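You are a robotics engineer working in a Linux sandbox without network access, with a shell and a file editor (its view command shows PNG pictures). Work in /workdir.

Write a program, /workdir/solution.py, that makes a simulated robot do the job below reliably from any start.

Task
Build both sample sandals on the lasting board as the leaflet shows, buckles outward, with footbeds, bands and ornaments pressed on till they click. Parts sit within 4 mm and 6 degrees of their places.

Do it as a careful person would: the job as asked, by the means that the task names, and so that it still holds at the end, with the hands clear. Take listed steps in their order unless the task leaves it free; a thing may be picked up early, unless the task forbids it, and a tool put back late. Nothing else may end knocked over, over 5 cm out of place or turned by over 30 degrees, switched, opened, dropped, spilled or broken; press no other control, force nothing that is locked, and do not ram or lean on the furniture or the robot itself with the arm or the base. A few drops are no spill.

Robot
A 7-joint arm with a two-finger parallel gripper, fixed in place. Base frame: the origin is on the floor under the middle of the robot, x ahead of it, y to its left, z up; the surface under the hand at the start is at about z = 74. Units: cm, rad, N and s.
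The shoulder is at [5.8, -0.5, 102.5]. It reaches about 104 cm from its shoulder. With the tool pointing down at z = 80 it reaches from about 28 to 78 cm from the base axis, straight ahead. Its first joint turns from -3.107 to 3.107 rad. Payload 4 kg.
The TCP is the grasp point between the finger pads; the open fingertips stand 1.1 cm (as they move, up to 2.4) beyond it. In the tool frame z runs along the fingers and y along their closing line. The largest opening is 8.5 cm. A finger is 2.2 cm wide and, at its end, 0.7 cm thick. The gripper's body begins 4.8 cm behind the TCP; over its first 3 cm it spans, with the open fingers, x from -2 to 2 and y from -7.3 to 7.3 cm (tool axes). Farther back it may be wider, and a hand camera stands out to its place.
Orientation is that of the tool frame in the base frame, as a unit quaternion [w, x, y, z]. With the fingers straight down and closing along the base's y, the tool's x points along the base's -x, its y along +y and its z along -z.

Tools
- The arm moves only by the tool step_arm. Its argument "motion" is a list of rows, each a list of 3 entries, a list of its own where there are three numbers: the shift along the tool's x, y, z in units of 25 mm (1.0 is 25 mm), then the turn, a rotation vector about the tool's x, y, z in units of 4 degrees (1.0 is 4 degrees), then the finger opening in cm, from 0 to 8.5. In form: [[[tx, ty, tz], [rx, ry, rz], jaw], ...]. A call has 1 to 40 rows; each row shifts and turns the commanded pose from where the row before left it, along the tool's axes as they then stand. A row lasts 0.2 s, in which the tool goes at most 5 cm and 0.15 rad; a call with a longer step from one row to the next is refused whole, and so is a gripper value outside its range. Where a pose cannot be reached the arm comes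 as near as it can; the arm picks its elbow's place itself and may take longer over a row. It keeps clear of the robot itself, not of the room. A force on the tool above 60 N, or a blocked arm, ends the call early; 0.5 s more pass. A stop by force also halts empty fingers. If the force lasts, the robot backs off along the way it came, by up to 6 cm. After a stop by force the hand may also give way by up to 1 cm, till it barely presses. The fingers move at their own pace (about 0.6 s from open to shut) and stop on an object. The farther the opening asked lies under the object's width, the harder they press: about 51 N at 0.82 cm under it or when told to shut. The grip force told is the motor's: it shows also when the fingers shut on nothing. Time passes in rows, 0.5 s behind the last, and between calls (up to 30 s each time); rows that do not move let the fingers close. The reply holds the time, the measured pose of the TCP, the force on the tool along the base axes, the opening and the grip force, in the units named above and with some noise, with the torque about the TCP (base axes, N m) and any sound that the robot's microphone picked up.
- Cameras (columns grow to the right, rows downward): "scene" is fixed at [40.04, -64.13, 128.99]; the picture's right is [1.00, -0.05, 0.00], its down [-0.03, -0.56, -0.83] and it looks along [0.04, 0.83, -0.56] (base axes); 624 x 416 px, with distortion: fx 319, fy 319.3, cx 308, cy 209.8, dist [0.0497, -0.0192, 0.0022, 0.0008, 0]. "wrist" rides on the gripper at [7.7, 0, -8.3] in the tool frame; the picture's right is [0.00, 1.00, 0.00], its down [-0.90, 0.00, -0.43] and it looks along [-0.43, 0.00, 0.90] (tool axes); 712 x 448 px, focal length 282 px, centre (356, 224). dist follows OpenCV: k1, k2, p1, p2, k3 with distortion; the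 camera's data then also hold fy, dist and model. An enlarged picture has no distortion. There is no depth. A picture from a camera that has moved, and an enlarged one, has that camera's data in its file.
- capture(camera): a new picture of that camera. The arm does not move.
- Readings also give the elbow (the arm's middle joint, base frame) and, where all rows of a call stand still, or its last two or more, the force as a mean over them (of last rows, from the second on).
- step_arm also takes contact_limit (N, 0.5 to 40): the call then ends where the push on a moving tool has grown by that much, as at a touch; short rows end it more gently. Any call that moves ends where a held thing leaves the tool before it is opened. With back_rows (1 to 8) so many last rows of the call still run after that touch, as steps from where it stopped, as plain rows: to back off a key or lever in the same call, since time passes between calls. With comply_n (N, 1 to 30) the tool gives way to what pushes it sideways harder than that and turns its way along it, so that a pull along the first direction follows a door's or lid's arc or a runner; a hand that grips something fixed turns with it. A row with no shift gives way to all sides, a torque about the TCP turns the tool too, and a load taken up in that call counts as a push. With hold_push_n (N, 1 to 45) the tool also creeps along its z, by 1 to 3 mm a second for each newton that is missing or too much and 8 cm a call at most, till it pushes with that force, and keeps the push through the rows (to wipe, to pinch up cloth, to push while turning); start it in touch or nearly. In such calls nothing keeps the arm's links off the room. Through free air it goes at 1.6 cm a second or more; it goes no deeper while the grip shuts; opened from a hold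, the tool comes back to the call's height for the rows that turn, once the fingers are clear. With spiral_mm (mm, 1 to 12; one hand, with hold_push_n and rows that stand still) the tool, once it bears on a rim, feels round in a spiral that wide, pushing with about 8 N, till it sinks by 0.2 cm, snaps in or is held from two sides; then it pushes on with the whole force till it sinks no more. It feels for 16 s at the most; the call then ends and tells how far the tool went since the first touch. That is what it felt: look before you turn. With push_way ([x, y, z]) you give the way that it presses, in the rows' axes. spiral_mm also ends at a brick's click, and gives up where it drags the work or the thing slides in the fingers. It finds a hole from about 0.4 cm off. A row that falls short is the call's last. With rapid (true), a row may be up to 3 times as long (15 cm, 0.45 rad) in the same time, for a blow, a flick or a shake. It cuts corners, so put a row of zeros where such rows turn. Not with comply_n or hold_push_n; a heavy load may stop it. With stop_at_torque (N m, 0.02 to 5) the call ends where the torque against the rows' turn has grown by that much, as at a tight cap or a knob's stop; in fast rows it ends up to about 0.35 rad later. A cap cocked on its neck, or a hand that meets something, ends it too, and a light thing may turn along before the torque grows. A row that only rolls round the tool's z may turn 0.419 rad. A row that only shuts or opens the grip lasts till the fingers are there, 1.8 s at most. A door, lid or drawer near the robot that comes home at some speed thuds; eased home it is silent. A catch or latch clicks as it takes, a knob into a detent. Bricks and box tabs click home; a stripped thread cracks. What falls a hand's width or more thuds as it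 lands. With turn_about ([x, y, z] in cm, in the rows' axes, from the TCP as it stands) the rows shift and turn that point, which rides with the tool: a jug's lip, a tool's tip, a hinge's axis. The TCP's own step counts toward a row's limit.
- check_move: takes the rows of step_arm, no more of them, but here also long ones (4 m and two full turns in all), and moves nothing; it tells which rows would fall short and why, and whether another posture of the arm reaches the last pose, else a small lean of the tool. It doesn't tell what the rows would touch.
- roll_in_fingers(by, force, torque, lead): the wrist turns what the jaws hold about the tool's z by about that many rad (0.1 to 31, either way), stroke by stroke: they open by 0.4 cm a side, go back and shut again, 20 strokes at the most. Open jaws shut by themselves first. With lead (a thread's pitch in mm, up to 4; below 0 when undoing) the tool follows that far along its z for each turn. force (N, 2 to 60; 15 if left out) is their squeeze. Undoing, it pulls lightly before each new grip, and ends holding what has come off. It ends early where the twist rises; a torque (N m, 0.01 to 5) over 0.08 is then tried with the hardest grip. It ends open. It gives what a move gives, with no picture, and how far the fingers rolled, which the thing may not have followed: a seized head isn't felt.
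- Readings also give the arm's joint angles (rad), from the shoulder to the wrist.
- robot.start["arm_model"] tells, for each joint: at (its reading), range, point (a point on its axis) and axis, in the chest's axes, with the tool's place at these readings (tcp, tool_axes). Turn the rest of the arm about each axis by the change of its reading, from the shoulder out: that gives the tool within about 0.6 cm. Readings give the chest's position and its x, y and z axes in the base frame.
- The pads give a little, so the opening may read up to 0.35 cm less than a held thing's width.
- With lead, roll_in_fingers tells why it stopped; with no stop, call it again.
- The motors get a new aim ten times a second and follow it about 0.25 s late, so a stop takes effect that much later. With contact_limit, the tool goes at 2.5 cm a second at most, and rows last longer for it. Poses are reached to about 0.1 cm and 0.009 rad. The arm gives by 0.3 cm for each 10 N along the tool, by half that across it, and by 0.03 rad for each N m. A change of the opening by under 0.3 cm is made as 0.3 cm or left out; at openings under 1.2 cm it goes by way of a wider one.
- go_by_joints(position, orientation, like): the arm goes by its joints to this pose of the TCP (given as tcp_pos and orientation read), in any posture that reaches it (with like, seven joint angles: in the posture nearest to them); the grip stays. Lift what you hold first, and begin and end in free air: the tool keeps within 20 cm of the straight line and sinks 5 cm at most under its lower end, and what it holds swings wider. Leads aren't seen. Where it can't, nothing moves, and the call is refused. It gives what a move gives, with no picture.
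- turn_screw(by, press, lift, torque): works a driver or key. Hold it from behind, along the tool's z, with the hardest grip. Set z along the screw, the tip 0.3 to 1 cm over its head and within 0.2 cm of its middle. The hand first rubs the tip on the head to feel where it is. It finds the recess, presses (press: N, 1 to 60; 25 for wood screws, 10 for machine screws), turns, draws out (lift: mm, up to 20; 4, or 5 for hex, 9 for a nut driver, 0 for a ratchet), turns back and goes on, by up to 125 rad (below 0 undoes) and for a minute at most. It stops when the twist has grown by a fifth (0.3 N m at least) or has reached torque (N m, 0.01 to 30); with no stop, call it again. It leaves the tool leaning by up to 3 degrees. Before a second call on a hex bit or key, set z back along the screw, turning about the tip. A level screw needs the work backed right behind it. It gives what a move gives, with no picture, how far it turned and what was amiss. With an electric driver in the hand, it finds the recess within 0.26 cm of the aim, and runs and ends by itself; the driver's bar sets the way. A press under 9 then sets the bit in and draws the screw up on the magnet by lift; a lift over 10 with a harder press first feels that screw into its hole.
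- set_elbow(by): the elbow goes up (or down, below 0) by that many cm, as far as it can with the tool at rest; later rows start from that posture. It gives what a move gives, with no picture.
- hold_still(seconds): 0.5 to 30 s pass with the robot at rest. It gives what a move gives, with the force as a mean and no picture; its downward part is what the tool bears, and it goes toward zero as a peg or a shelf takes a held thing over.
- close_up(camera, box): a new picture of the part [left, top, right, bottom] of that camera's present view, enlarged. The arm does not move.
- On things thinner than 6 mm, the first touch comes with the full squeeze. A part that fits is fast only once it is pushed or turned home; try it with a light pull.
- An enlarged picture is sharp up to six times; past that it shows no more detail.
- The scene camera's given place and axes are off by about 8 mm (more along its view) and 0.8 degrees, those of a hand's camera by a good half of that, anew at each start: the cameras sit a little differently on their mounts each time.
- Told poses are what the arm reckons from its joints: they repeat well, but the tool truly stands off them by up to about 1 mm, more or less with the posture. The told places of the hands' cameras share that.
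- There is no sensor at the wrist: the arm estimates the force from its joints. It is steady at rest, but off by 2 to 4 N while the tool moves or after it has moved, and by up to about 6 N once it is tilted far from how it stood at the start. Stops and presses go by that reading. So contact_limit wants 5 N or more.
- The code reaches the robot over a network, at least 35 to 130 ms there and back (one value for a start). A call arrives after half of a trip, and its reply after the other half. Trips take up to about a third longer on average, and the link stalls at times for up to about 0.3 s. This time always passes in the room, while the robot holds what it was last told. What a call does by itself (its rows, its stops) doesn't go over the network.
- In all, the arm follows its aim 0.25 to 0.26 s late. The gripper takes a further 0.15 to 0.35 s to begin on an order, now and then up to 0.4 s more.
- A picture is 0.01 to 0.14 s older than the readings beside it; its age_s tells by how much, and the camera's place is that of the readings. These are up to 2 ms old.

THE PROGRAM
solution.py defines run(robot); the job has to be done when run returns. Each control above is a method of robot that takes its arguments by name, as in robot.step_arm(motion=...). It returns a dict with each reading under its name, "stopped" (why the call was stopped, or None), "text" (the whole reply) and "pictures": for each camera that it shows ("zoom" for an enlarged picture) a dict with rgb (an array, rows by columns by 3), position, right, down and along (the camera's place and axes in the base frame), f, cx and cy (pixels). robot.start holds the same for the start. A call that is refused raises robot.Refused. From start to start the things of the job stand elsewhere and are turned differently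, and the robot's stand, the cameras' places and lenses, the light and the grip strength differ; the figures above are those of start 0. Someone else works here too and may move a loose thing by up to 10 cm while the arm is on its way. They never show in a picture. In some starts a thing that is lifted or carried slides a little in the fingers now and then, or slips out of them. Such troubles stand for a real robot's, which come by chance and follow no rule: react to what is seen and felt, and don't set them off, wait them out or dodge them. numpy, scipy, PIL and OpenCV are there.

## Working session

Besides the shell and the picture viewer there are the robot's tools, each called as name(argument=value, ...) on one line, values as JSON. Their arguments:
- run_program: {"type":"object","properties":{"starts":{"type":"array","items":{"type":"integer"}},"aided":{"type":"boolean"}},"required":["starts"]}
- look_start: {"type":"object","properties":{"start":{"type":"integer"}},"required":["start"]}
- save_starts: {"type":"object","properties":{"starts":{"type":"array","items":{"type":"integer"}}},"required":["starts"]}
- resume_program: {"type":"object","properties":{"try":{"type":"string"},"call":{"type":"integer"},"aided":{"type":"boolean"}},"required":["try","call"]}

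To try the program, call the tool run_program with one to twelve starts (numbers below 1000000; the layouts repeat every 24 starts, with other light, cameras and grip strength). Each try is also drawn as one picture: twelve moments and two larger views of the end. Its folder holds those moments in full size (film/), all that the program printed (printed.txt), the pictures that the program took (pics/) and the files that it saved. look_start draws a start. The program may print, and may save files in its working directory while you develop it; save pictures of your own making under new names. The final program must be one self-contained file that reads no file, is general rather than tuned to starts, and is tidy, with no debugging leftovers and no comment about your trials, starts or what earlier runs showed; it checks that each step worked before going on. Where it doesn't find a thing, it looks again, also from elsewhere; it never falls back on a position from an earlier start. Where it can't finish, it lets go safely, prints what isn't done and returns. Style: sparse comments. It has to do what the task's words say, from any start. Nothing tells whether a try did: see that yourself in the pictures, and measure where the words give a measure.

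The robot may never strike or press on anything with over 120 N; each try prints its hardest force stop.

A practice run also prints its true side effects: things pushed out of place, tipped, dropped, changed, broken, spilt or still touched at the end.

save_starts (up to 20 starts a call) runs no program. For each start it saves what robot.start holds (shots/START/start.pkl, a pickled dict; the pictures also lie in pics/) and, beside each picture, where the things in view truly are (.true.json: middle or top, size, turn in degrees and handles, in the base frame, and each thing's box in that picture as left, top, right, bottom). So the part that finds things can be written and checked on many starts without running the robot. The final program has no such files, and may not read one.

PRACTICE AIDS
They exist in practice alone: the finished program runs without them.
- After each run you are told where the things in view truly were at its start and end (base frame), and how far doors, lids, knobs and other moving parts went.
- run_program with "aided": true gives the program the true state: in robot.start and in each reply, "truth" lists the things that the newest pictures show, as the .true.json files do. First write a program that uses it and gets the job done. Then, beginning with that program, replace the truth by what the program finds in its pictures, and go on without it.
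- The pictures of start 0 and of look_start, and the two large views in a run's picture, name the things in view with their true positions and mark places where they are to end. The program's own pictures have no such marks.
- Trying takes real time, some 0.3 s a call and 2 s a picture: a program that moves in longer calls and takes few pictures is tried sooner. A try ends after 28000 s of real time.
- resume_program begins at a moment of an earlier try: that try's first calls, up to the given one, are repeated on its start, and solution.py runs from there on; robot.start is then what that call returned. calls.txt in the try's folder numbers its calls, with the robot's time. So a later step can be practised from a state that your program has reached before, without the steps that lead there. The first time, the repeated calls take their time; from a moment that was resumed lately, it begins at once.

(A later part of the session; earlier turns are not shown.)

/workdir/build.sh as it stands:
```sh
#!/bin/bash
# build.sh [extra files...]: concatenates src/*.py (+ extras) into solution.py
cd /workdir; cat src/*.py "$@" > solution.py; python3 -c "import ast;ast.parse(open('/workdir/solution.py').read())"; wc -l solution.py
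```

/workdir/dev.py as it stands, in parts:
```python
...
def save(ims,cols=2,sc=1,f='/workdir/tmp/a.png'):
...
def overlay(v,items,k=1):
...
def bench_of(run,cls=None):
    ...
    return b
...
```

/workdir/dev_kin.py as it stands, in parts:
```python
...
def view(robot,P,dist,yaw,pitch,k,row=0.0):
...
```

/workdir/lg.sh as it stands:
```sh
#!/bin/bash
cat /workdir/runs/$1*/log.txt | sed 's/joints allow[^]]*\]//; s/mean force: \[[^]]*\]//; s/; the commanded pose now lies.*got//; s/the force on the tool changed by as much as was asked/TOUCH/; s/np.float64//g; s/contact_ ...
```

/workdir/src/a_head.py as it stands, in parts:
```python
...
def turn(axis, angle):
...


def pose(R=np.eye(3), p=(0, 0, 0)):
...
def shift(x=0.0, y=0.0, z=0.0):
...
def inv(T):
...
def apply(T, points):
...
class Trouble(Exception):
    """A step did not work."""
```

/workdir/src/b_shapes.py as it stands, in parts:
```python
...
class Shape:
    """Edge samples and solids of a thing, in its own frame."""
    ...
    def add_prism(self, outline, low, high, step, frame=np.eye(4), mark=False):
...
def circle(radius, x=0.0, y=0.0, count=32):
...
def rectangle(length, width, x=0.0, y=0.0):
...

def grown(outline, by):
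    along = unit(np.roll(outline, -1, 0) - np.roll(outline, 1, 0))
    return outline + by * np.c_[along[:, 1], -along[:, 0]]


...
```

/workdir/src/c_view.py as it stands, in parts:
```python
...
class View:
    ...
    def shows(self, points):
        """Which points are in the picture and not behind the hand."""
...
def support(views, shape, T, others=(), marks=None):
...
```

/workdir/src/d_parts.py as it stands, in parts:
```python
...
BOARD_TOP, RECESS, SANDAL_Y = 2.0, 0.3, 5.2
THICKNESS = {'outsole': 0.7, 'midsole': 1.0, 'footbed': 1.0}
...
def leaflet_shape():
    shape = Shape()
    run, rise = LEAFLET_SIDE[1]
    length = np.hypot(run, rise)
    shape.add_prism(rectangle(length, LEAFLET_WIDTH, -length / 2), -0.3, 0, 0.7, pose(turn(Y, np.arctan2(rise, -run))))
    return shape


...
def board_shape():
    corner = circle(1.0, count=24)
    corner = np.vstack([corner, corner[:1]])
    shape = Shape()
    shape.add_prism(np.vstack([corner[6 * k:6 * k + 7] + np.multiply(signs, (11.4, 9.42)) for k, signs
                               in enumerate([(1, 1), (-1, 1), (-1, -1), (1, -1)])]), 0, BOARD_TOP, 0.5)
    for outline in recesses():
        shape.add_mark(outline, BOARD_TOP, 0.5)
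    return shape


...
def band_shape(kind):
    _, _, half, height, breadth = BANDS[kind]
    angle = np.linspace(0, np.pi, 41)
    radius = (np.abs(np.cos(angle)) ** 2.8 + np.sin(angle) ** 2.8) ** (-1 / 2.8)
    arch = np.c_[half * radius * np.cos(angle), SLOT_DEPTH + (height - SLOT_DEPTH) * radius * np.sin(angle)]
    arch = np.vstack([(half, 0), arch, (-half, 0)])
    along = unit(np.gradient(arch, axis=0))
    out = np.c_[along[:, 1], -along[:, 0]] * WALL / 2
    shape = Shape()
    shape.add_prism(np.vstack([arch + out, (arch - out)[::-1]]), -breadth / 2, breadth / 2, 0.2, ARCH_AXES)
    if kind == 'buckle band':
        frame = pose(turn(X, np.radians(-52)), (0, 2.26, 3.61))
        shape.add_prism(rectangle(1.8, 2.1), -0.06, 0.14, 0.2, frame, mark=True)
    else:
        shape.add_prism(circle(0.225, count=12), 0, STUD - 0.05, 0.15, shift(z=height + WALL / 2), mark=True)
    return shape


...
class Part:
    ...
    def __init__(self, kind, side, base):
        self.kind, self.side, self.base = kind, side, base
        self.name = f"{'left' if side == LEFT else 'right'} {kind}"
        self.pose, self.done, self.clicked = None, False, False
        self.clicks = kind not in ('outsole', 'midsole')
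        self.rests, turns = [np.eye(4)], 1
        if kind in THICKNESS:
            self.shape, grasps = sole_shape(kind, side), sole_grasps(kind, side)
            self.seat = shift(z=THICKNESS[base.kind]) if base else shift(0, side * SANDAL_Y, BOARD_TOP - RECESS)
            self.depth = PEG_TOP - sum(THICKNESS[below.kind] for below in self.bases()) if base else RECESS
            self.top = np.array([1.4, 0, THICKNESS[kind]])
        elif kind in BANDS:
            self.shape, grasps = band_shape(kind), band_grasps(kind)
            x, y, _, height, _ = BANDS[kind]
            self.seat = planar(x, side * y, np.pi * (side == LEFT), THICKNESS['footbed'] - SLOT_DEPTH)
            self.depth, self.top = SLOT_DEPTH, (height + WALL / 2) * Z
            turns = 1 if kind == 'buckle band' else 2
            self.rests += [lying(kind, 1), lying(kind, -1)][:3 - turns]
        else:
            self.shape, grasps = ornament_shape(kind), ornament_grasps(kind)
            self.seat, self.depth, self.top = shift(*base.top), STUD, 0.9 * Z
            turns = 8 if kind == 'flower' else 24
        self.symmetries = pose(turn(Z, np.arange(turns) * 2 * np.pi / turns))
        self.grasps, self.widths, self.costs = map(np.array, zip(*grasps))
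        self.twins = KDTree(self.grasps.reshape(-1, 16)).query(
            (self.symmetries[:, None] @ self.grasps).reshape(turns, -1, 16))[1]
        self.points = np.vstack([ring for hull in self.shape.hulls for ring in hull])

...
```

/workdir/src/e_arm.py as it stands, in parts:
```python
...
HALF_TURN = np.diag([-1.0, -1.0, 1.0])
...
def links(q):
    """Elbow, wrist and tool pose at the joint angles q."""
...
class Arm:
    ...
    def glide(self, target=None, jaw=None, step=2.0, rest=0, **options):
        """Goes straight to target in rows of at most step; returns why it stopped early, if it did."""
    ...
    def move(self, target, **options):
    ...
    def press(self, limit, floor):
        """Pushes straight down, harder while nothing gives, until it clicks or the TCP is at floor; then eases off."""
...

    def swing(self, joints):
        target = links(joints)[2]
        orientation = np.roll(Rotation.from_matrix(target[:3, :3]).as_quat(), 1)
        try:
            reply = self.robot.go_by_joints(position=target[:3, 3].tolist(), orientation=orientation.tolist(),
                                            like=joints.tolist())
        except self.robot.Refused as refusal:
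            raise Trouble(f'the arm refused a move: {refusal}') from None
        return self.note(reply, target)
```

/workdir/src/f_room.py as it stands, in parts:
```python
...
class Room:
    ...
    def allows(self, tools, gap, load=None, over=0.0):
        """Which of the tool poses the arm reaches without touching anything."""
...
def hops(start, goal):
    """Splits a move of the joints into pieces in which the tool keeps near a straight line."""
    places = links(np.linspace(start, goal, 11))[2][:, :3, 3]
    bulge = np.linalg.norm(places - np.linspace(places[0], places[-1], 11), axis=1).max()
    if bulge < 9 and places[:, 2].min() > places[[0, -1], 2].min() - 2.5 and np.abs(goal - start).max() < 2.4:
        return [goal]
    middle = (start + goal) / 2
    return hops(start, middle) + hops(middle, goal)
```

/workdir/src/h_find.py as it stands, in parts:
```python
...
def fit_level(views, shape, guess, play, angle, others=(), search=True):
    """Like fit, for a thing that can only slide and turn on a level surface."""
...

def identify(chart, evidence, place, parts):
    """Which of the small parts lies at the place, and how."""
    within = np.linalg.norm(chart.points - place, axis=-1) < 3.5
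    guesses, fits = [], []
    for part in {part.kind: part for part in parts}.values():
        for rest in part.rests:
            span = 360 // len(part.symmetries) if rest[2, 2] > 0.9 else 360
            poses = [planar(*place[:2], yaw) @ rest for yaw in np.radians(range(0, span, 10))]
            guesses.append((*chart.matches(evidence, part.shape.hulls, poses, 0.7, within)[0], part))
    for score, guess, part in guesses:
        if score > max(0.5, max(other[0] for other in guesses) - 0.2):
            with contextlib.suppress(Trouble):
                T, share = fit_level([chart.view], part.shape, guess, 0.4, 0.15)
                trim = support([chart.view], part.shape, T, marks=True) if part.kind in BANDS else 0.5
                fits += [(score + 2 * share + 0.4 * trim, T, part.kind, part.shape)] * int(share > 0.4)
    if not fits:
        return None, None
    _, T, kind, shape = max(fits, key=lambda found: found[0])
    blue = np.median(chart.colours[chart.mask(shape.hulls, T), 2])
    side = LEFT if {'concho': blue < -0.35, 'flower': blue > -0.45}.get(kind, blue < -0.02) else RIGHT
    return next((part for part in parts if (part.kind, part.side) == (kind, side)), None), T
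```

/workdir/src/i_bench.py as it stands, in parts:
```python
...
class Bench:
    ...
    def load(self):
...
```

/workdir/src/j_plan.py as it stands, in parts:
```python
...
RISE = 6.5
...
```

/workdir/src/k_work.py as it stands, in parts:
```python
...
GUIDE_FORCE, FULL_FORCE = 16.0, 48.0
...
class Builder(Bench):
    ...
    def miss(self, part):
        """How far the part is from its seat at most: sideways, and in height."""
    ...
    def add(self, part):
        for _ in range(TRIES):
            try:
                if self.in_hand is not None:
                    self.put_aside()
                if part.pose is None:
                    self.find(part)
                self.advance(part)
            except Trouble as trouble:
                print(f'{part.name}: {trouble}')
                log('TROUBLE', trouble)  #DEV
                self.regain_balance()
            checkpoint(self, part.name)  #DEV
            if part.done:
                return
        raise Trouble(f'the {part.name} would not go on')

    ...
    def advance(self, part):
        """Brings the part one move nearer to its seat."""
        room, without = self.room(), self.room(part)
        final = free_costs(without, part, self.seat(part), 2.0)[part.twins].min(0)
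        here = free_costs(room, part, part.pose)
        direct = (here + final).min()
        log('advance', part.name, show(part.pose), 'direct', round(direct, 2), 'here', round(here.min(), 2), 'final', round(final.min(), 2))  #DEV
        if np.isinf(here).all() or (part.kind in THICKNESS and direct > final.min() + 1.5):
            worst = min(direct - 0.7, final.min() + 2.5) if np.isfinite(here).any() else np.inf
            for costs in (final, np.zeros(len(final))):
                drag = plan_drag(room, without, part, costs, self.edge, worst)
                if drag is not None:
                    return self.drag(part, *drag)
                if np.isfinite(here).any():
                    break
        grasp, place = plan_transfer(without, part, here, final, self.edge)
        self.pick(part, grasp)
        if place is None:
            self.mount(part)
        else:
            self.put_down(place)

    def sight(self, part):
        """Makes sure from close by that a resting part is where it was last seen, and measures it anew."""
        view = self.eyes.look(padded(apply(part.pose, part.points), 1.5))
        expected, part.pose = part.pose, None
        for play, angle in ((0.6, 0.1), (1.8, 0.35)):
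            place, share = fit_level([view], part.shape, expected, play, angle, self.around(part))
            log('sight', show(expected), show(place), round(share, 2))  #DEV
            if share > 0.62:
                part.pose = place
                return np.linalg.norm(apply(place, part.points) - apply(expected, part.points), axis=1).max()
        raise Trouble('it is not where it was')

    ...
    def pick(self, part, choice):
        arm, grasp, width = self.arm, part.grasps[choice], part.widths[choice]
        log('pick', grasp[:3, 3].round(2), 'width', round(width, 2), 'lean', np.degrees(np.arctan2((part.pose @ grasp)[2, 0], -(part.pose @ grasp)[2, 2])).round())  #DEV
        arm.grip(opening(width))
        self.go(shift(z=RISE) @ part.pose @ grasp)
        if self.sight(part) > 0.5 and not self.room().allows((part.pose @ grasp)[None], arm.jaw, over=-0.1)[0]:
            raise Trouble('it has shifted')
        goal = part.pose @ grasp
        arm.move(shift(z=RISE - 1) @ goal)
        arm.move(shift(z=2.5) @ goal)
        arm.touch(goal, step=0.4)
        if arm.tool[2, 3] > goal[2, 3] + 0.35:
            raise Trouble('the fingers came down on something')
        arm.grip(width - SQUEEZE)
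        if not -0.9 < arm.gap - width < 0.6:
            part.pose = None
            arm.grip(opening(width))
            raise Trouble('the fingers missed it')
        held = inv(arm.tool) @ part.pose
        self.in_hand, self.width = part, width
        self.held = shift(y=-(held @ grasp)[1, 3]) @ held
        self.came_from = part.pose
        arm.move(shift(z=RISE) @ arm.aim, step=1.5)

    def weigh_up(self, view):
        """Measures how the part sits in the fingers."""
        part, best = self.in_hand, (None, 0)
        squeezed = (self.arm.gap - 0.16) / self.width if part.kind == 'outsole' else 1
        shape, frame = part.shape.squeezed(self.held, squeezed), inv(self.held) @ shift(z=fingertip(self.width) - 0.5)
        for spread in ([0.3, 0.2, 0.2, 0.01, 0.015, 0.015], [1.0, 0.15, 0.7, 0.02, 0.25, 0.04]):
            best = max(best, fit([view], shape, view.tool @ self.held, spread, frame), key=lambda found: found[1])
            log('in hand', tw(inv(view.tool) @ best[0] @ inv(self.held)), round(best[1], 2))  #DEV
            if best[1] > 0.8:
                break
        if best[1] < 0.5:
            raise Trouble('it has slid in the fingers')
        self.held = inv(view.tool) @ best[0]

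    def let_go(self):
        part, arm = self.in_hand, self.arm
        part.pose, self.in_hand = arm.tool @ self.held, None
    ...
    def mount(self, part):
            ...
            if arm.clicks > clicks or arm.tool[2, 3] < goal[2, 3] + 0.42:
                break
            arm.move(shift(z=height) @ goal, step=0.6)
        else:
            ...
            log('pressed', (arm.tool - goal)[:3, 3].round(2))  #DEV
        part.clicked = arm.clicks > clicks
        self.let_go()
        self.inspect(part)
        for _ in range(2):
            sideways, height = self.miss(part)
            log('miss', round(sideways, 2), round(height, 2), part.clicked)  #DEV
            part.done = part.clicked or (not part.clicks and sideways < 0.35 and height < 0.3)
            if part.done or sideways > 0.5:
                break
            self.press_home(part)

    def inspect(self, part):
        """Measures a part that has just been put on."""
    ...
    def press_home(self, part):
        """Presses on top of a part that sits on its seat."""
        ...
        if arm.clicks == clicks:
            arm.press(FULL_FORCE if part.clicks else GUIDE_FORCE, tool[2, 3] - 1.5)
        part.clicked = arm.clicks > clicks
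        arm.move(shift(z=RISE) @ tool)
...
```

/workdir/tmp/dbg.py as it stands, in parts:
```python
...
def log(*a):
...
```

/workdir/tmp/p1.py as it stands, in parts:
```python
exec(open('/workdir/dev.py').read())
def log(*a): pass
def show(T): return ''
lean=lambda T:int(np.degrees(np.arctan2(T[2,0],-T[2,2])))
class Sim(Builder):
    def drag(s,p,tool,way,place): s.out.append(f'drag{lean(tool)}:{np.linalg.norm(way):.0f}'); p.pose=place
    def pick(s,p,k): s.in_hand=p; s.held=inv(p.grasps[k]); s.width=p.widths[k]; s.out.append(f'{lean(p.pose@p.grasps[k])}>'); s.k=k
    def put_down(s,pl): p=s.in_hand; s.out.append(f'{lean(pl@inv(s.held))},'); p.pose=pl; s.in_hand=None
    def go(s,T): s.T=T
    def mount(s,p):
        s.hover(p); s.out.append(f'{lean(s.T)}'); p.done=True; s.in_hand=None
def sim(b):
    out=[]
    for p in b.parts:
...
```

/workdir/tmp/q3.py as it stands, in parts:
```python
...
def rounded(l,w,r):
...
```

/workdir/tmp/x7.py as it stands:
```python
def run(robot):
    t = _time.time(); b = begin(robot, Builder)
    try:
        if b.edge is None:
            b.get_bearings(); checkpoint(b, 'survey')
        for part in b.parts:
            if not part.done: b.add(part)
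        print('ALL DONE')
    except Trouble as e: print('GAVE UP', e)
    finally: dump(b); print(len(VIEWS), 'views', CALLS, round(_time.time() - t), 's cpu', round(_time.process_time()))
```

```bash
cd /workdir; python - <<'E'
def sub(f,a,b):
    s=open(f).read(); assert s.count(a)==1,(f,a,s.count(a)); open(f,'w').write(s.replace(a,b))
sub('src/f_room.py'," and np.abs(goal - start).max() < 2.4:",":")
sub('src/e_arm.py','''    def swing(self, joints):
        target = links(joints)[2]''','''    def swing(self, joints, halvings=3):
        """Goes by the joints; a move that the robot refuses is made in shorter pieces."""
        target = links(joints)[2]''')
sub('src/e_arm.py','''        except self.robot.Refused as refusal:
            raise Trouble(f'the arm refused a move: {refusal}') from None
''','''        except self.robot.Refused:
            if not halvings:
                return self.glide(target)
            return self.swing((self.joints + joints) / 2, halvings - 1) or self.swing(joints, halvings - 1)
''')
sub('src/b_shapes.py','''def grown(outline, by):''','''def rounded(length, width, radius):
    angle = np.linspace(0, np.pi / 2, 6)
    middles = rectangle(length - 2 * radius, width - 2 * radius)
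    return np.vstack([middle + radius * np.c_[np.cos(angle + start), np.sin(angle + start)]
                      for middle, start in zip(middles, np.pi / 2 * np.arange(2, 6))])


def grown(outline, by):''')
sub('src/d_parts.py','''    corner = circle(1.0, count=24)
    corner = np.vstack([corner, corner[:1]])
    shape = Shape()
    shape.add_prism(np.vstack([corner[6 * k:6 * k + 7] + np.multiply(signs, (11.4, 9.42)) for k, signs
                               in enumerate([(1, 1), (-1, 1), (-1, -1), (1, -1)])]), 0, BOARD_TOP, 0.5)
''','''    shape = Shape()
    shape.add_prism(rounded(24.8, 20.84, 1.0), 0, BOARD_TOP, 0.5)
''')
sub('src/d_parts.py','''        frame = pose(turn(X, np.radians(-52)), (0, 2.26, 3.61))
        shape.add_prism(rectangle(1.8, 2.1), -0.06, 0.14, 0.2, frame, mark=True)
''','''        frame = pose(turn(X, np.radians(-54)), (0, 2.355, 3.645))
        shape.add_prism(rounded(2.0, 2.0, 0.25), -0.13, 0.13, 0.2, frame, mark=True)
''')
sub('src/h_find.py','''def identify(chart''','''def buckle_righted(view, part, T):
    """The pose T of a part; for a buckle band turned half round if the buckle shows on the other leg."""
    if part.kind != 'buckle band':
        return T
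    other = T @ pose(HALF_TURN)
    return other if support([view], part.shape, other, marks=True) > support([view], part.shape, T, marks=True) + 0.1 else T


def identify(chart''')
sub('src/k_work.py','''                part.pose = place
                return np.linalg.norm(apply(place, part.points) - apply(expected, part.points), axis=1).max()''','''                part.pose = buckle_righted(view, part, place)
                return np.linalg.norm(apply(part.pose, part.points) - apply(expected, part.points), axis=1).max()''')
sub('src/k_work.py','''        if self.sight(part) > 0.5 and not self.room().allows((part.pose @ grasp)[None], arm.jaw, over=-0.1)[0]:
            raise Trouble('it has shifted')
        goal = part.pose @ grasp
        arm.move(shift(z=RISE - 1) @ goal)
        arm.move(shift(z=2.5) @ goal)
''','''        moved, goal = self.sight(part), part.pose @ grasp
        if moved > 3 or moved > 0.5 and not self.room().allows(goal[None], arm.jaw, over=-0.1)[0]:
            raise Trouble('it lies otherwise than was thought')
        arm.move(shift(z=RISE - 1) @ goal)
''')
sub('src/k_work.py','''        self.held = inv(view.tool) @ best[0]
''','''        self.held = inv(view.tool) @ best[0]
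        if buckle_righted(view, part, best[0]) is not best[0]:
            raise Trouble('its buckle is on the other side')
''')
sub('src/k_work.py','''        for _ in range(2):
            sideways, height = self.miss(part)
            log('miss', round(sideways, 2), round(height, 2), part.clicked)  #DEV
            part.done = part.clicked or (not part.clicks and sideways < 0.35 and height < 0.3)
            if part.done or sideways > 0.5:
                break
            self.press_home(part)
''','')
sub('src/k_work.py','''        if part.pose is None:
            raise Trouble('it is not on its seat')
''','''        if part.pose is None:
            raise Trouble('it is not on its seat')
        sideways, height = self.miss(part)
        log('miss', round(sideways, 2), round(height, 2), part.clicked)  #DEV
        part.done = part.clicked or (not part.clicks and sideways < 0.35 and height < 0.3)
''')
sub('src/k_work.py','''        room, without = self.room(), self.room(part)
''','''        sideways, height = self.miss(part)
        if sideways < 0.5 and height < 0.9 and part.presses < 3:
            return self.press_home(part)
        if sideways < 0.3 and height < 0.25:
            part.done = True
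            return print(f'{part.name}: it sits home, but no click was heard')
        room, without = self.room(), self.room(part)
''')
sub('src/k_work.py','''            arm.press(FULL_FORCE if part.clicks else GUIDE_FORCE, tool[2, 3] - 1.5)
''','''            arm.press(FULL_FORCE + 3 * part.presses if part.clicks else GUIDE_FORCE, tool[2, 3] - 1.5)
        part.presses += 1
''')
sub('src/k_work.py',"        part.clicked = arm.clicks > clicks\n        self.let_go()","        part.clicked, part.presses = arm.clicks > clicks, 0\n        self.let_go()")
sub('src/d_parts.py',"self.pose, self.done, self.clicked = None, False, False","self.pose, self.done, self.clicked, self.presses = None, False, False, 0")
E
cat > tmp/q4.py <<'E'
exec(open('/workdir/dev.py').read())
for r in ('020','013_start1','012_start19'):
    b=bench_of(r); print(r,len(b.views))
    small=[p for p in b.parts if p.kind not in THICKNESS]
    if r=='020':
        d=pickle.loads(pickle.load(open('runs/020_start0/cks.pkl','rb'))[38]); 
        for p,T in zip(b.parts,d['poses']): p.pose=T
    for p in b.parts[8:10]:
        for v in b.views[8:20]:
            if v.f>500 and v.shows(apply(p.pose,p.points)).all():
                T,s=fit_level([v],p.shape,p.pose,.4,.1)
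                print(p.name,v.call,int(v.f),round(s,2),[round(support([v],p.shape,T@F,marks=True),2) for F in (np.eye(4),pose(HALF_TURN))])
E
python tmp/q4.py
```

```text
020 89
left buckle band 34 708 0.88 [np.float64(0.48), np.float64(0.62)]
right buckle band 25 627 0.88 [np.float64(0.74), np.float64(0.18)]
013_start1 18
left buckle band 29 788 0.96 [np.float64(0.81), np.float64(0.15)]
right buckle band 34 765 0.91 [np.float64(0.8), np.float64(0.19)]
012_start19 18Traceback (most recent call last):
  File "/workdir/tmp/q4.py", line 12, in <module>
    print(p.name,v.call,int(v.f),round(s,2),[round(support([v],p.shape,T@F,marks=True),2) for F in (np.eye(4),pose(HALF_TURN))])
                 ^^^^^^
AttributeError: 'View' object has no attribute 'call'
```

```bash
cd /workdir; python - <<'E'
def sub(f,a,b):
    s=open(f).read(); assert s.count(a)==1,(f,a,s.count(a)); open(f,'w').write(s.replace(a,b))
sub('src/h_find.py','''    other = T @ pose(HALF_TURN)
    return other if support([view], part.shape, other, marks=True) > support([view], part.shape, T, marks=True) + 0.1 else T
''','''    other = T @ pose(HALF_TURN)
    this_leg, other_leg = (support([view], part.shape, place, marks=True) for place in (T, other))
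    log('buckle', round(this_leg, 2), round(other_leg, 2))  #DEV
    return other if other_leg > this_leg + 0.1 else T
''')
s=open('dev.py').read()
if 'def log' not in s: open('dev.py','a').write('''def log(*a): pass
def show(T): return ''
def tw(T): return ''
def checkpoint(*a): pass
def from_ck(run,call,cls):
    b=bench_of(run,cls); d=pickle.loads(pickle.load(open(glob.glob(f'/workdir/runs/{run}*/cks.pkl')[0],'rb'))[call])
    for k in 'board leaflet table edge lasts camera'.split(): setattr(b,k,d[k])
    b.eyes.correction=d['correction']; b.eyes.mounts=d['mounts']; b.arm.joints=d['joints']; b.arm.aim=b.arm.tool=d['aim']
    for p,T,dn in zip(b.parts,d['poses'],d['done']): p.pose=T; p.done=dn
    b.V={v.call:v for v in b.views}
    return b
''')
E
./build.sh tmp/dbg.py tmp/x7.py
```

```text
1792 solution.py
```

run_program(starts=[1,2,3,4])

```text
start 1: the program ran to its end; ended at 842 s after 469 calls; force stops 0; side effects: none; picture: runs/023_start1/film.png
truly, at the start (base frame, cm): left outsole middle [68.3, -4.7, 75.1], turned 91.0 degrees; left midsole middle [70.6, 40.9, 74.5], turned -96.0 degrees; right outsole middle [70.0, 30.0, 75.1], turned 92.0 degrees; right midsole middle [66.8, -16.8, 74.5], turned 85.0 degrees; left footbed middle [71.2, -31.2, 74.5], turned 103.0 degrees; toe band middle [53.2, -3.9, 76.0], turned 121.0 degrees; flower ornament middle [39.5, 41.1, 74.5], turned -6.0 degrees; buckle band middle [51.2, 60.5, 75.0], turned -168.0 degrees; instep band middle [69.9, -38.0, 75.2], turned -172.0 degrees; right footbed middle [75.6, 60.5, 74.5], turned 99.0 degrees; toe band middle [51.7, 45.7, 75.0], turned 84.0 degrees; flower ornament middle [50.0, 23.0, 74.5], turned 124.0 degrees; buckle band middle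 [48.5, -12.9, 75.0], turned -40.0 degrees; instep band middle [39.7, 52.0, 75.1], turned 145.0 degrees; concho ornament middle [53.6, 33.1, 74.5], turned 84.0 degrees; leaflet middle [36.6, 13.0, 87.3], turned 90.0 degrees
truly, at the end (base frame, cm): left outsole middle [67.1, 7.9, 76.7], turned 90.0 degrees; left midsole middle [67.1, 7.9, 76.9], turned 90.0 degrees; right outsole middle [67.1, 18.4, 76.7], turned 90.0 degrees; right midsole middle [67.2, 18.4, 76.9], turned 90.0 degrees; left footbed middle [67.1, 7.9, 78.0], turned 90.0 degrees; toe band middle [60.5, 8.1, 79.8], turned 90.0 degrees; flower ornament middle [60.5, 8.1, 81.8], turned -45.0 degrees; buckle band middle [64.3, 7.7, 80.1], turned 90.0 degrees; instep band middle [68.3, 7.7, 80.8], turned 90.0 degrees; concho ornament middle [68.3, 7.7, 83.8], turned 162.0 degrees; right footbed middle [67.1, 18.4, 78.0], turned 90.0 degrees; toe band middle [60.5, 18.1, 79.8], turned 90.0 degrees; flower ornament middle [60.5, 18.1, 81.8], turned 90.0 degrees; buckle band middle [64.4, 18.5, 80.1], turned 90.0 degrees; instep band middle [68.3, 18.5, 80.8], turned 90.0 degrees; concho ornament middle [68.3, 18.5, 83.8], turned 55.0 degrees
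ALL DONE
81 views [467] 988 s cpu 45

start 2: the program ran to its end; ended at 1235 s after 654 calls; force stops 0; side effects: none; picture: runs/023_start2/film.png
truly, at the start (base frame, cm): left outsole middle [64.9, 4.9, 75.1], turned 85.0 degrees; left midsole middle [59.8, 53.3, 74.5], turned 82.0 degrees; right outsole middle [65.6, 40.5, 75.1], turned 90.0 degrees; right midsole middle [63.4, -7.0, 74.5], turned 88.0 degrees; left footbed middle [76.8, -23.1, 74.5], turned -119.0 degrees; toe band middle [45.2, 6.0, 76.0], turned 87.0 degrees; flower ornament middle [46.5, 23.7, 74.5], turned 94.0 degrees; buckle band middle [37.9, 61.7, 75.0], turned 141.0 degrees; instep band middle [50.9, -19.8, 75.1], turned -137.0 degrees; concho ornament middle [50.2, 6.6, 74.5], turned 87.0 degrees; right footbed middle [56.1, 67.1, 74.5], turned -105.0 degrees; toe band middle [42.3, 50.5, 75.0], turned -12.0 degrees; flower ornament middle [36.6, -3.9, 74.5], turned -28.0 degrees; buckle band middle [47.7, -9.2, 75.0], turned -74.0 degrees; instep band middle [28.7, 56.1, 75.1], turned 83.0 degrees; concho ornament middle [48.0, 39.7, 74.5], turned 18.0 degrees
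truly, at the end (base frame, cm): left outsole middle [62.1, 17.9, 76.7], turned 90.0 degrees; left midsole middle [62.1, 17.9, 76.9], turned 90.0 degrees; right outsole middle [62.2, 28.3, 76.7], turned 90.0 degrees; right midsole middle [62.2, 28.4, 76.9], turned 90.0 degrees; left footbed middle [62.1, 17.9, 78.0], turned 90.0 degrees; toe band middle [55.5, 18.1, 79.8], turned 90.0 degrees; flower ornament middle [55.5, 18.1, 81.8], turned 90.0 degrees; buckle band middle [59.4, 17.7, 80.1], turned 90.0 degrees; instep band middle [63.3, 17.7, 80.8], turned 90.0 degrees; concho ornament middle [63.3, 17.7, 83.8], turned 87.0 degrees; right footbed middle [62.2, 28.3, 78.0], turned 89.0 degrees; toe band middle [55.5, 28.2, 79.8], turned 89.0 degrees; flower ornament middle [55.5, 28.2, 81.8], turned 44.0 degrees; buckle band middle [59.4, 28.5, 80.1], turned 89.0 degrees; instep band middle [63.3, 28.5, 80.8], turned 89.0 degrees; concho ornament middle [63.3, 28.5, 83.8], turned 7.0 degrees
left instep band: its base is not where it was
left instep band: its base is not where it was
left instep band: its base is not where it was
left instep band: its base is not where it was
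left instep band: its base is not where it was
left instep band: its base is not where it was
left instep band: its base is not where it was
ALL DONE
113 views [649] 1438 s cpu 60

start 3: the program ran to its end; ended at 1183 s after 657 calls; force stops 0; side effects: none; picture: runs/023_start3/film.png
truly, at the start (base frame, cm): left outsole middle [9.2, -60.5, 75.1], turned 2.0 degrees; left midsole middle [59.2, -60.8, 74.5], turned -16.0 degrees; right outsole middle [44.8, -59.2, 75.1], turned -1.0 degrees; right midsole middle [-0.5, -57.5, 74.5], turned -2.0 degrees; left footbed middle [-12.6, -67.2, 74.5], turned 16.0 degrees; toe band middle [12.3, -44.7, 76.0], turned -24.0 degrees; flower ornament middle [54.5, -32.8, 74.5], turned 2.0 degrees; buckle band middle [56.6, -42.5, 75.0], turned -51.0 degrees; instep band middle [-17.2, -43.3, 75.1], turned -145.0 degrees; concho ornament middle [18.8, -39.7, 74.5], turned 167.0 degrees; right footbed middle [74.2, -56.0, 74.5], turned 179.0 degrees; toe band middle [67.5, -37.4, 75.0], turned -104.0 degrees; flower ornament middle [2.0, -40.5, 74.5], turned 119.0 degrees; buckle band middle [-4.7, -41.4, 75.0], turned 1.0 degrees; instep band middle [76.3, -34.7, 75.1], turned -83.0 degrees; concho ornament middle [48.6, -39.5, 74.5], turned -33.0 degrees
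truly, at the end (base frame, cm): left outsole middle [22.9, -57.1, 76.7], turned 0.0 degrees; left midsole middle [22.9, -57.1, 76.9], turned 0.0 degrees; right outsole middle [33.4, -57.1, 76.7], turned 0.0 degrees; right midsole middle [33.4, -57.1, 76.9], turned 0.0 degrees; left footbed middle [22.9, -57.1, 78.0], turned 0.0 degrees; toe band middle [23.1, -50.4, 79.8], turned -180.0 degrees; flower ornament middle [54.5, -32.8, 74.5], turned 2.0 degrees; buckle band middle [22.7, -54.3, 80.1], turned 0.0 degrees; instep band middle [22.7, -58.2, 80.8], turned 0.0 degrees; concho ornament middle [29.1, -62.2, 76.5], turned -23.0 degrees; right footbed middle [33.4, -57.1, 78.0], turned 0.0 degrees; toe band middle [33.1, -50.5, 79.8], turned 0.0 degrees; flower ornament middle [2.0, -40.5, 74.5], turned 119.0 degrees; buckle band middle [33.5, -54.3, 80.1], turned 0.0 degrees; instep band middle [33.5, -58.3, 80.8], turned 0.0 degrees; concho ornament middle [48.6, -39.5, 74.5], turned -33.0 degrees
right footbed: it is not where it was
left instep band: the arm stopped on its way: the held thing left the tool; the commanded pose is now the measured one
left buckle band: it is not where it was
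left concho: it is not on its seat
left concho: it was not found
left concho: it was not found
left concho: it was not found
left concho: it was not found
left concho: it was not found
left concho: it was not found
left concho: it was not found
left concho: it was not found
left concho: it was not found
left concho: it was not found
left concho: it was not found
left concho: it was not found
GAVE UP the left concho would not go on
168 views [657] 1336 s cpu 97

start 4: the program ran to its end; ended at 1201 s after 497 calls; force stops 0; side effects: sp instep r is still touched; picture: runs/023_start4/film.png
truly, at the start (base frame, cm): left outsole middle [67.7, 4.6, 75.1], turned 87.0 degrees; left midsole middle [70.2, 52.0, 74.5], turned 93.0 degrees; right outsole middle [69.4, 40.7, 75.1], turned 87.0 degrees; right midsole middle [70.3, -5.4, 74.5], turned 89.0 degrees; left footbed middle [68.4, -22.5, 74.5], turned 5.0 degrees; toe band middle [51.5, 7.9, 75.0], turned -32.0 degrees; flower ornament middle [50.3, 24.9, 74.5], turned -167.0 degrees; buckle band middle [37.2, 54.5, 75.0], turned -176.0 degrees; instep band middle [53.1, -11.7, 75.1], turned -24.0 degrees; concho ornament middle [54.5, 36.7, 74.5], turned -125.0 degrees; right footbed middle [74.4, 64.4, 74.5], turned 86.0 degrees; toe band middle [49.2, 52.9, 75.0], turned 139.0 degrees; flower ornament middle [51.8, 0.6, 74.5], turned 177.0 degrees; buckle band middle [57.1, -22.9, 75.0], turned 28.0 degrees; instep band middle [44.7, 62.7, 75.1], turned 64.0 degrees; concho ornament middle [49.5, 41.4, 74.5], turned 108.0 degrees
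truly, at the end (base frame, cm): left outsole middle [67.1, 17.8, 76.7], turned 90.0 degrees; left midsole middle [67.2, 17.9, 76.9], turned 90.0 degrees; right outsole middle [67.0, 28.3, 76.7], turned 90.0 degrees; right midsole middle [67.0, 28.3, 76.9], turned 89.0 degrees; left footbed middle [67.1, 17.8, 78.0], turned 90.0 degrees; toe band middle [51.5, 7.9, 75.0], turned -32.0 degrees; flower ornament middle [50.3, 24.9, 74.5], turned -167.0 degrees; buckle band middle [37.2, 54.5, 75.0], turned -176.0 degrees; instep band middle [68.3, 17.7, 80.8], turned 90.0 degrees; concho ornament middle [54.5, 36.7, 74.5], turned -125.0 degrees; right footbed middle [67.0, 28.3, 78.0], turned 89.0 degrees; toe band middle [49.2, 52.9, 75.0], turned 139.0 degrees; flower ornament middle [51.8, 0.6, 74.5], turned 177.0 degrees; buckle band middle [57.1, -22.9, 75.0], turned 28.0 degrees; instep band middle [71.2, 28.7, 86.8], turned 90.0 degrees; concho ornament middle [49.5, 41.4, 74.5], turned 108.0 degrees
right instep band: its base is not where it was
right instep band: its base is not where it was
right instep band: its base is not where it was
right instep band: its base is not where it was
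right instep band: its base is not where it was
right instep band: its base is not where it was
right instep band: its base is not where it was
right instep band: its base is not where it was
right instep band: its base is not where it was
right instep band: its base is not where it was
right instep band: its base is not where it was
right instep band: its base is not where it was
GAVE UP the right instep band would not go on
96 views [490] 1308 s cpu 64
```

```bash
cd /workdir; cat > sl.sh <<'E'
#!/bin/bash
# sl.sh RUN [from] [to]: short log
./lg.sh $1 | grep -v '^\[[0-9]*\]  s \|view \|swing' | awk -v a=${2:-0} -v b=${3:-99999} '{n=substr($1,2)+0; if(n>=a&&n<=b)print}' | cut -c1-170
E
chmod +x sl.sh; ./sl.sh 023_start4 | grep -B6 'TROUBLE' | head -24;  ./sl.sh 023_start2 | grep  'base ' | sed -n 6,18p; ./sl.sh 023_start4 | grep 'base ' | tail -n +6; ./sl.sh 023_start3 | grep -B12 -A12 'not on its seat'; cat runs/023_start*/log.txt | grep '] buckle' | awk '{printf "%s/%s ",$3,$4}'
```

```text
[229] CHECKPOINT right instep band
[229] advance right instep band (37.87,67.87,75.10 y135.0 t90.0) direct 2.08 here 0.02 final 0.0
[229] pick [1.35 0.   3.23] width 4.7 lean 48.0
[233] sight (37.87,67.87,75.10 y135.0 t90.0) (37.81,67.91,75.10 y135.1 t90.0) 0.98
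[240] in hand [0.03 -0.04 -0.01 | 0.2 0.1 -0.3] 0.98
[240] base (67.14,28.43,76.86 y90.0 t0.4) [0.46 0.20 0.01 | 0.0 -0.0 -0.1] 0.37
[240] TROUBLE its base is not where it was
--
[251] advance right instep band (37.86,67.99,75.10 y135.0 t90.0) direct 2.08 here 0.02 final 0.0
[251] pick [1.35 0.   3.23] width 4.7 lean 48.0
[255] sight (37.86,67.99,75.10 y135.0 t90.0) (37.81,68.03,75.10 y135.0 t90.0) 0.97
[260] go_by_joints REFUSED it found no way there; nothing moved
[263] in hand [0.02 -0.03 -0.01 | 0.4 0.1 -0.6] 0.96
[263] base (67.14,28.43,76.86 y90.0 t0.4) [-0.05 -0.27 0.01 | -0.0 -0.0 -0.2] 0.29
[263] TROUBLE its base is not where it was
[264] CHECKPOINT right instep band
[274] advance right instep band (37.79,68.02,75.10 y135.1 t90.0) direct 2.08 here 0.02 final 0.0
[274] pick [1.35 0.   3.23] width 4.7 lean 48.0
[278] sight (37.79,68.02,75.10 y135.1 t90.0) (37.75,68.05,75.10 y135.1 t90.0) 0.97
[285] in hand [-0.00 -0.03 0.00 | 0.5 0.1 -0.7] 0.97
[285] base (67.14,28.43,76.86 y90.0 t0.4) [0.38 0.20 0.01 | 0.0 -0.0 -0.0] 0.34
[285] TROUBLE its base is not where it was
[286] CHECKPOINT right instep band
[296] advance right instep band (37.74,68.11,75.10 y135.6 t90.0) direct 2.08 here 0.02 final 0.0
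[154] base (62.05,28.39,76.49 y89.8 t0.3) [0.11 0.10 -0.01 | -0.0 0.0 -0.1] 0.81
[189] base (62.06,17.92,77.56 y89.9 t0.1) [-0.05 -0.02 -0.01 | 0.0 0.0 0.6] 0.36
[189] TROUBLE its base is not where it was
[211] base (62.06,17.92,77.56 y89.9 t0.1) [-0.10 0.04 -0.02 | 0.0 0.0 0.4] 0.43
[211] TROUBLE its base is not where it was
[233] base (62.06,17.92,77.56 y89.9 t0.1) [-0.11 0.01 -0.02 | 0.0 0.0 0.6] 0.37
[233] TROUBLE its base is not where it was
[256] base (62.06,17.92,77.56 y89.9 t0.1) [-0.06 0.03 -0.01 | 0.0 0.0 0.3] 0.36
[256] TROUBLE its base is not where it was
[279] base (62.06,17.92,77.56 y89.9 t0.1) [-0.05 0.10 -0.04 | -0.0 0.0 0.3] 0.4
[279] TROUBLE its base is not where it was
[302] base (62.06,17.92,77.56 y89.9 t0.1) [-0.06 0.04 -0.00 | 0.0 0.0 0.3] 0.37
[302] TROUBLE its base is not where it was
[151] base (67.02,28.41,76.51 y90.0 t0.2) [0.01 0.00 -0.01 | -0.0 0.0 -0.1] 0.68
[188] base (67.16,17.96,77.56 y89.9 t0.3) [-0.03 0.11 -0.03 | 0.0 0.0 0.0] 0.46
[240] base (67.14,28.43,76.86 y90.0 t0.4) [0.46 0.20 0.01 | 0.0 -0.0 -0.1] 0.37
[240] TROUBLE its base is not where it was
[263] base (67.14,28.43,76.86 y90.0 t0.4) [-0.05 -0.27 0.01 | -0.0 -0.0 -0.2] 0.29
[263] TROUBLE its base is not where it was
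[285] base (67.14,28.43,76.86 y90.0 t0.4) [0.38 0.20 0.01 | 0.0 -0.0 -0.0] 0.34
[285] TROUBLE its base is not where it was
[307] base (67.14,28.43,76.86 y90.0 t0.4) [0.07 -0.26 0.02 | -0.0 -0.0 -0.3] 0.27
[307] TROUBLE its base is not where it was
[329] base (67.14,28.43,76.86 y90.0 t0.4) [0.51 0.20 0.01 | 0.0 -0.0 -0.1] 0.39
[329] TROUBLE its base is not where it was
[352] base (67.14,28.43,76.86 y90.0 t0.4) [0.17 0.22 0.00 | 0.0 -0.0 -0.0] 0.32
[352] TROUBLE its base is not where it was
[374] base (67.14,28.43,76.86 y90.0 t0.4) [0.45 0.20 -0.00 | 0.0 -0.0 -0.1] 0.38
[374] TROUBLE its base is not where it was
[397] base (67.14,28.43,76.86 y90.0 t0.4) [0.46 0.23 0.00 | 0.0 -0.0 -0.1] 0.39
[397] TROUBLE its base is not where it was
[420] base (67.14,28.43,76.86 y90.0 t0.4) [0.49 0.23 0.01 | 0.0 -0.0 -0.1] 0.4
[420] TROUBLE its base is not where it was
[443] base (67.14,28.43,76.86 y90.0 t0.4) [0.48 0.21 0.01 | 0.0 -0.0 -0.0] 0.38
[443] TROUBLE its base is not where it was
[466] base (67.14,28.43,76.86 y90.0 t0.4) [0.39 0.23 0.01 | 0.0 -0.0 -0.0] 0.34
[466] TROUBLE its base is not where it was
[489] base (67.14,28.43,76.86 y90.0 t0.4) [0.51 0.19 0.01 | 0.0 -0.0 -0.1] 0.39
[489] TROUBLE its base is not where it was
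[422] sight (18.91,-39.66,74.00 y89.8 t0.0) (18.87,-39.65,74.00 y90.1 t0.0) 0.98
[428] in hand [-0.14 -0.05 -0.01 | -0.0 0.0 0.0] 0.98
[428] base (22.77,-58.28,77.78 y179.7 t0.4) [0.07 -0.06 -0.01 | -0.0 -0.0 -0.1] 0.91
[430] off goal [-0.00 -0.04 0.05 | -0.1 -0.0 -0.3]
[431] touched [ 0.03 -0.01  0.27]
[436] pressed [ 0.27 -0.38 -0.31]
[439] inspect [-0.38 -0.23 -0.28 | 0.1 0.1 -59.8] 0.56
[439] inspect [-0.12 -0.15 -0.28 | 0.1 0.1 -59.7] 0.65
[439] miss 0.2 0.28 False
[439] CHECKPOINT left concho
[456] inspect [-0.12 -0.14 -0.28 | 0.1 0.1 -59.7] 0.17
[456] inspect [-0.39 -0.79 -0.28 | 0.1 0.1 -59.7] 0.34
[456] TROUBLE it is not on its seat
[456] CHECKPOINT left concho
[467] TROUBLE it was not found
[467] CHECKPOINT left concho
[483] TROUBLE it was not found
[483] CHECKPOINT left concho
[498] TROUBLE it was not found
[498] CHECKPOINT left concho
[516] TROUBLE it was not found
[516] CHECKPOINT left concho
[533] TROUBLE it was not found
[533] CHECKPOINT left concho
[551] TROUBLE it was not found
0.87/0.2 0.74/0.25 0.78/0.17 0.78/0.28 0.72/0.16 0.97/0.16 0.46/0.1 0.93/0.14 0.98/0.12 0.95/0.14 0.88/0.22 0.85/0.25 0.93/0.15 0.76/0.2 0.83/0.28 0.86/0.14 0.75/0.14 0.83/0.14 1.0/0.43 0.75/0.57 0.73/0.22 0.88/0.18 
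```

```bash
cd /workdir; ./lg.sh 023_start4 | awk '{n=substr($1,2)+0; if(n>=149&&n<=180)print}' | cut -c1-200; cat > tmp/q5.py <<'E'
exec(open('/workdir/dev.py').read())
b=from_ck('023_start4',229,Builder); c=from_ck('023_start2',190,Builder)
print(list(b.V)[12:30],list(c.V)[14:30])
F=b.parts[5]; G=c.parts[4]
k=[x for x in b.V if 151<x<175]
ims=[overlay(b.V[240],[(F.shape,F.pose@shift(z=.7))]),overlay(b.V[188],[(b.parts[4].shape,b.parts[4].pose)]),overlay(c.V[189],[(G.shape,G.pose)])]+[overlay(b.V[x],[(F.shape,F.pose)]) for x in k]
save(ims,2,0.9)
E
python tmp/q5.py
```

```text
[149]  s 5  [61.69, 53.35, 82.39] F [0.2, 0.7, -0.8] gap 7.49 42.3  
[149]     swing [0.81, 1.21, 0.01, 0.53, 0.11, 1.19, -0.47] -> [0.4, 0.75, 0.0, 1.53, 0.14, 0.64, -0.47] [61.7, 20.9, 83.0]
[151] view 38
[151] in hand [0.09 -0.04 -0.08 | 0.0 -0.4 0.1] 0.98
[151] base (67.02,28.41,76.51 y90.0 t0.2) [0.01 0.00 -0.01 | -0.0 0.0 -0.1] 0.68
[152]  s 4  [61.67, 28.33, 82.83] F [0.6, -0.3, 1.2] gap 7.49 41.1  
[153]  s 3  [61.61, 28.42, 80.25] F [0.1, 0.1, 1.7] gap 7.49 41.7  
[153] off goal [-0.03 -0.05 0.00 | -0.1 0.1 -0.1]
[154]  s 8 {'cl': 6} [61.66, 28.41, 79.46] F [-1.8, -0.1, 4.3] gap 7.49 41.8  
[154] touched [0.02 0.04 0.1 ]
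[155]  s 4  [61.66, 28.43, 79.4] F [-4.6, -1.9, 12.0] gap 7.49 42.1  
[156]  s 4  [61.67, 28.43, 79.36] F [-5.5, -2.0, 18.2] gap 7.49 42.8  
[157]  s 4  [61.7, 28.41, 79.3] F [-5.6, -2.5, 26.1] gap 7.49 42.2  
[158]  s 4  [61.72, 28.42, 79.21] F [-5.4, -2.5, 30.8] gap 7.49 42.6  
[159]  s 4  [61.78, 28.42, 78.64] F [-3.8, -4.2, 33.1] gap 7.49 43.6   heard: snap
[160]  s 3  [61.76, 28.38, 78.74] F [-0.8, -0.9, 4.0] gap 7.49 41.9  
[160] pressed [ 0.12  0.01 -0.62]
[161]  s 3  [61.74, 28.42, 78.72] F [-0.6, 0.2, 2.0] gap 8.47 0.0   
[162]  s 4  [61.82, 28.46, 85.17] F [0.2, 0.4, 1.4] gap 8.47 0.0  
[163] view 39
[163] inspect [0.09 -0.05 -0.54 | 0.1 0.1 0.2] 0.51
[163] inspect [0.09 -0.05 -0.54 | 0.1 0.1 0.2] 0.51
[163] miss 0.12 0.67 True
[163] CHECKPOINT right footbed
[163] advance left instep band (54.31,-9.03,75.10 y155.6 t90.0) direct inf here 0.0 final 0.0
[163] pick [1.34 0.   1.6 ] width 4.7 lean 4.0
[164]  s 3  [61.79, 28.44, 85.16] F [0.3, -0.2, 1.2] gap 6.08 0.1   
[164]     swing [0.54, 0.78, 0.02, 1.37, 0.14, 0.78, -0.57] -> [-0.26, 0.66, -0.0, 1.68, -0.1, 0.79, 1.47] [53.7, -10.5, 82.9]
[166] view 40
[166] sight (54.31,-9.03,75.10 y155.6 t90.0) (54.33,-9.02,75.10 y155.6 t90.0) 1.0
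[167]  s 1  [53.7, -10.46, 81.95] F [0.8, 1.0, 0.1] gap 6.08 0.1  
[168]  s 14 {'cl': 6} [53.64, -10.5, 76.51] F [0.0, -0.1, 0.2] gap 6.08 0.1  
[169]  s 3  [53.65, -10.5, 76.54] F [0.1, 0.0, 0.8] gap 4.67 39.6   
[170]  s 5  [53.63, -10.51, 83.07] F [0.0, -0.9, 1.3] gap 4.67 39.6  
[170] put down (64.29,-6.68,75.10 y120.0 t90.0)
[170]     swing [-0.27, 0.66, -0.0, 1.68, -0.1, 0.79, 1.47] -> [-0.15, 0.83, -0.0, 1.42, -0.06, 0.84, 0.71] [62.9, -7.5, 80.5]
[172] view 41
[172] in hand [0.01 -0.06 0.01 | -0.1 -0.2 -0.4] 0.98
[173]  s 1  [62.96, -7.61, 79.09] F [0.6, -0.4, 1.3] gap 4.67 39.6  
[174]  s 1  [62.89, -7.5, 77.19] F [0.8, 0.5, 0.8] gap 4.67 39.8  
[175]  s 5 {'cl': 6} [62.95, -7.55, 76.53] F [1.3, 0.1, 2.8] gap 4.67 39.2  
[176]  s 3  [62.96, -7.54, 76.41] F [0.8, 0.0, 1.1] gap 6.08 0.0   
[177]  s 4  [62.87, -7.53, 82.96] F [-0.2, -0.5, 0.3] gap 6.08 0.2  
[177] CHECKPOINT left instep band
[177] advance left instep band (64.29,-6.68,75.10 y120.0 t90.0) direct 2.25 here 0.0 final 0.0
[177] pick [1.49 0.   3.04] width 4.7 lean -36.0
[178]  s 3  [62.88, -7.53, 82.91] F [-0.1, -0.7, 0.3] gap 6.08 0.0   
[178]     swing [-0.16, 0.79, 0.0, 1.4, -0.06, 0.9, 0.71] -> [-0.41, 0.69, -0.0, 1.89, -1.3, 0.51, -1.05] [61.7, -8.2, 83.1]
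[180] view 42
[180] sight (64.29,-6.68,75.10 y120.0 t90.0) (64.29,-6.70,75.09 y120.3 t90.0) 0.97
[27, 29, 31, 33, 35, 37, 40, 46, 52, 55, 61, 67, 70, 78, 81, 87, 96, 99] [32, 34, 36, 38, 41, 47, 53, 56, 62, 68, 71, 77, 86, 89, 95, 104]
```

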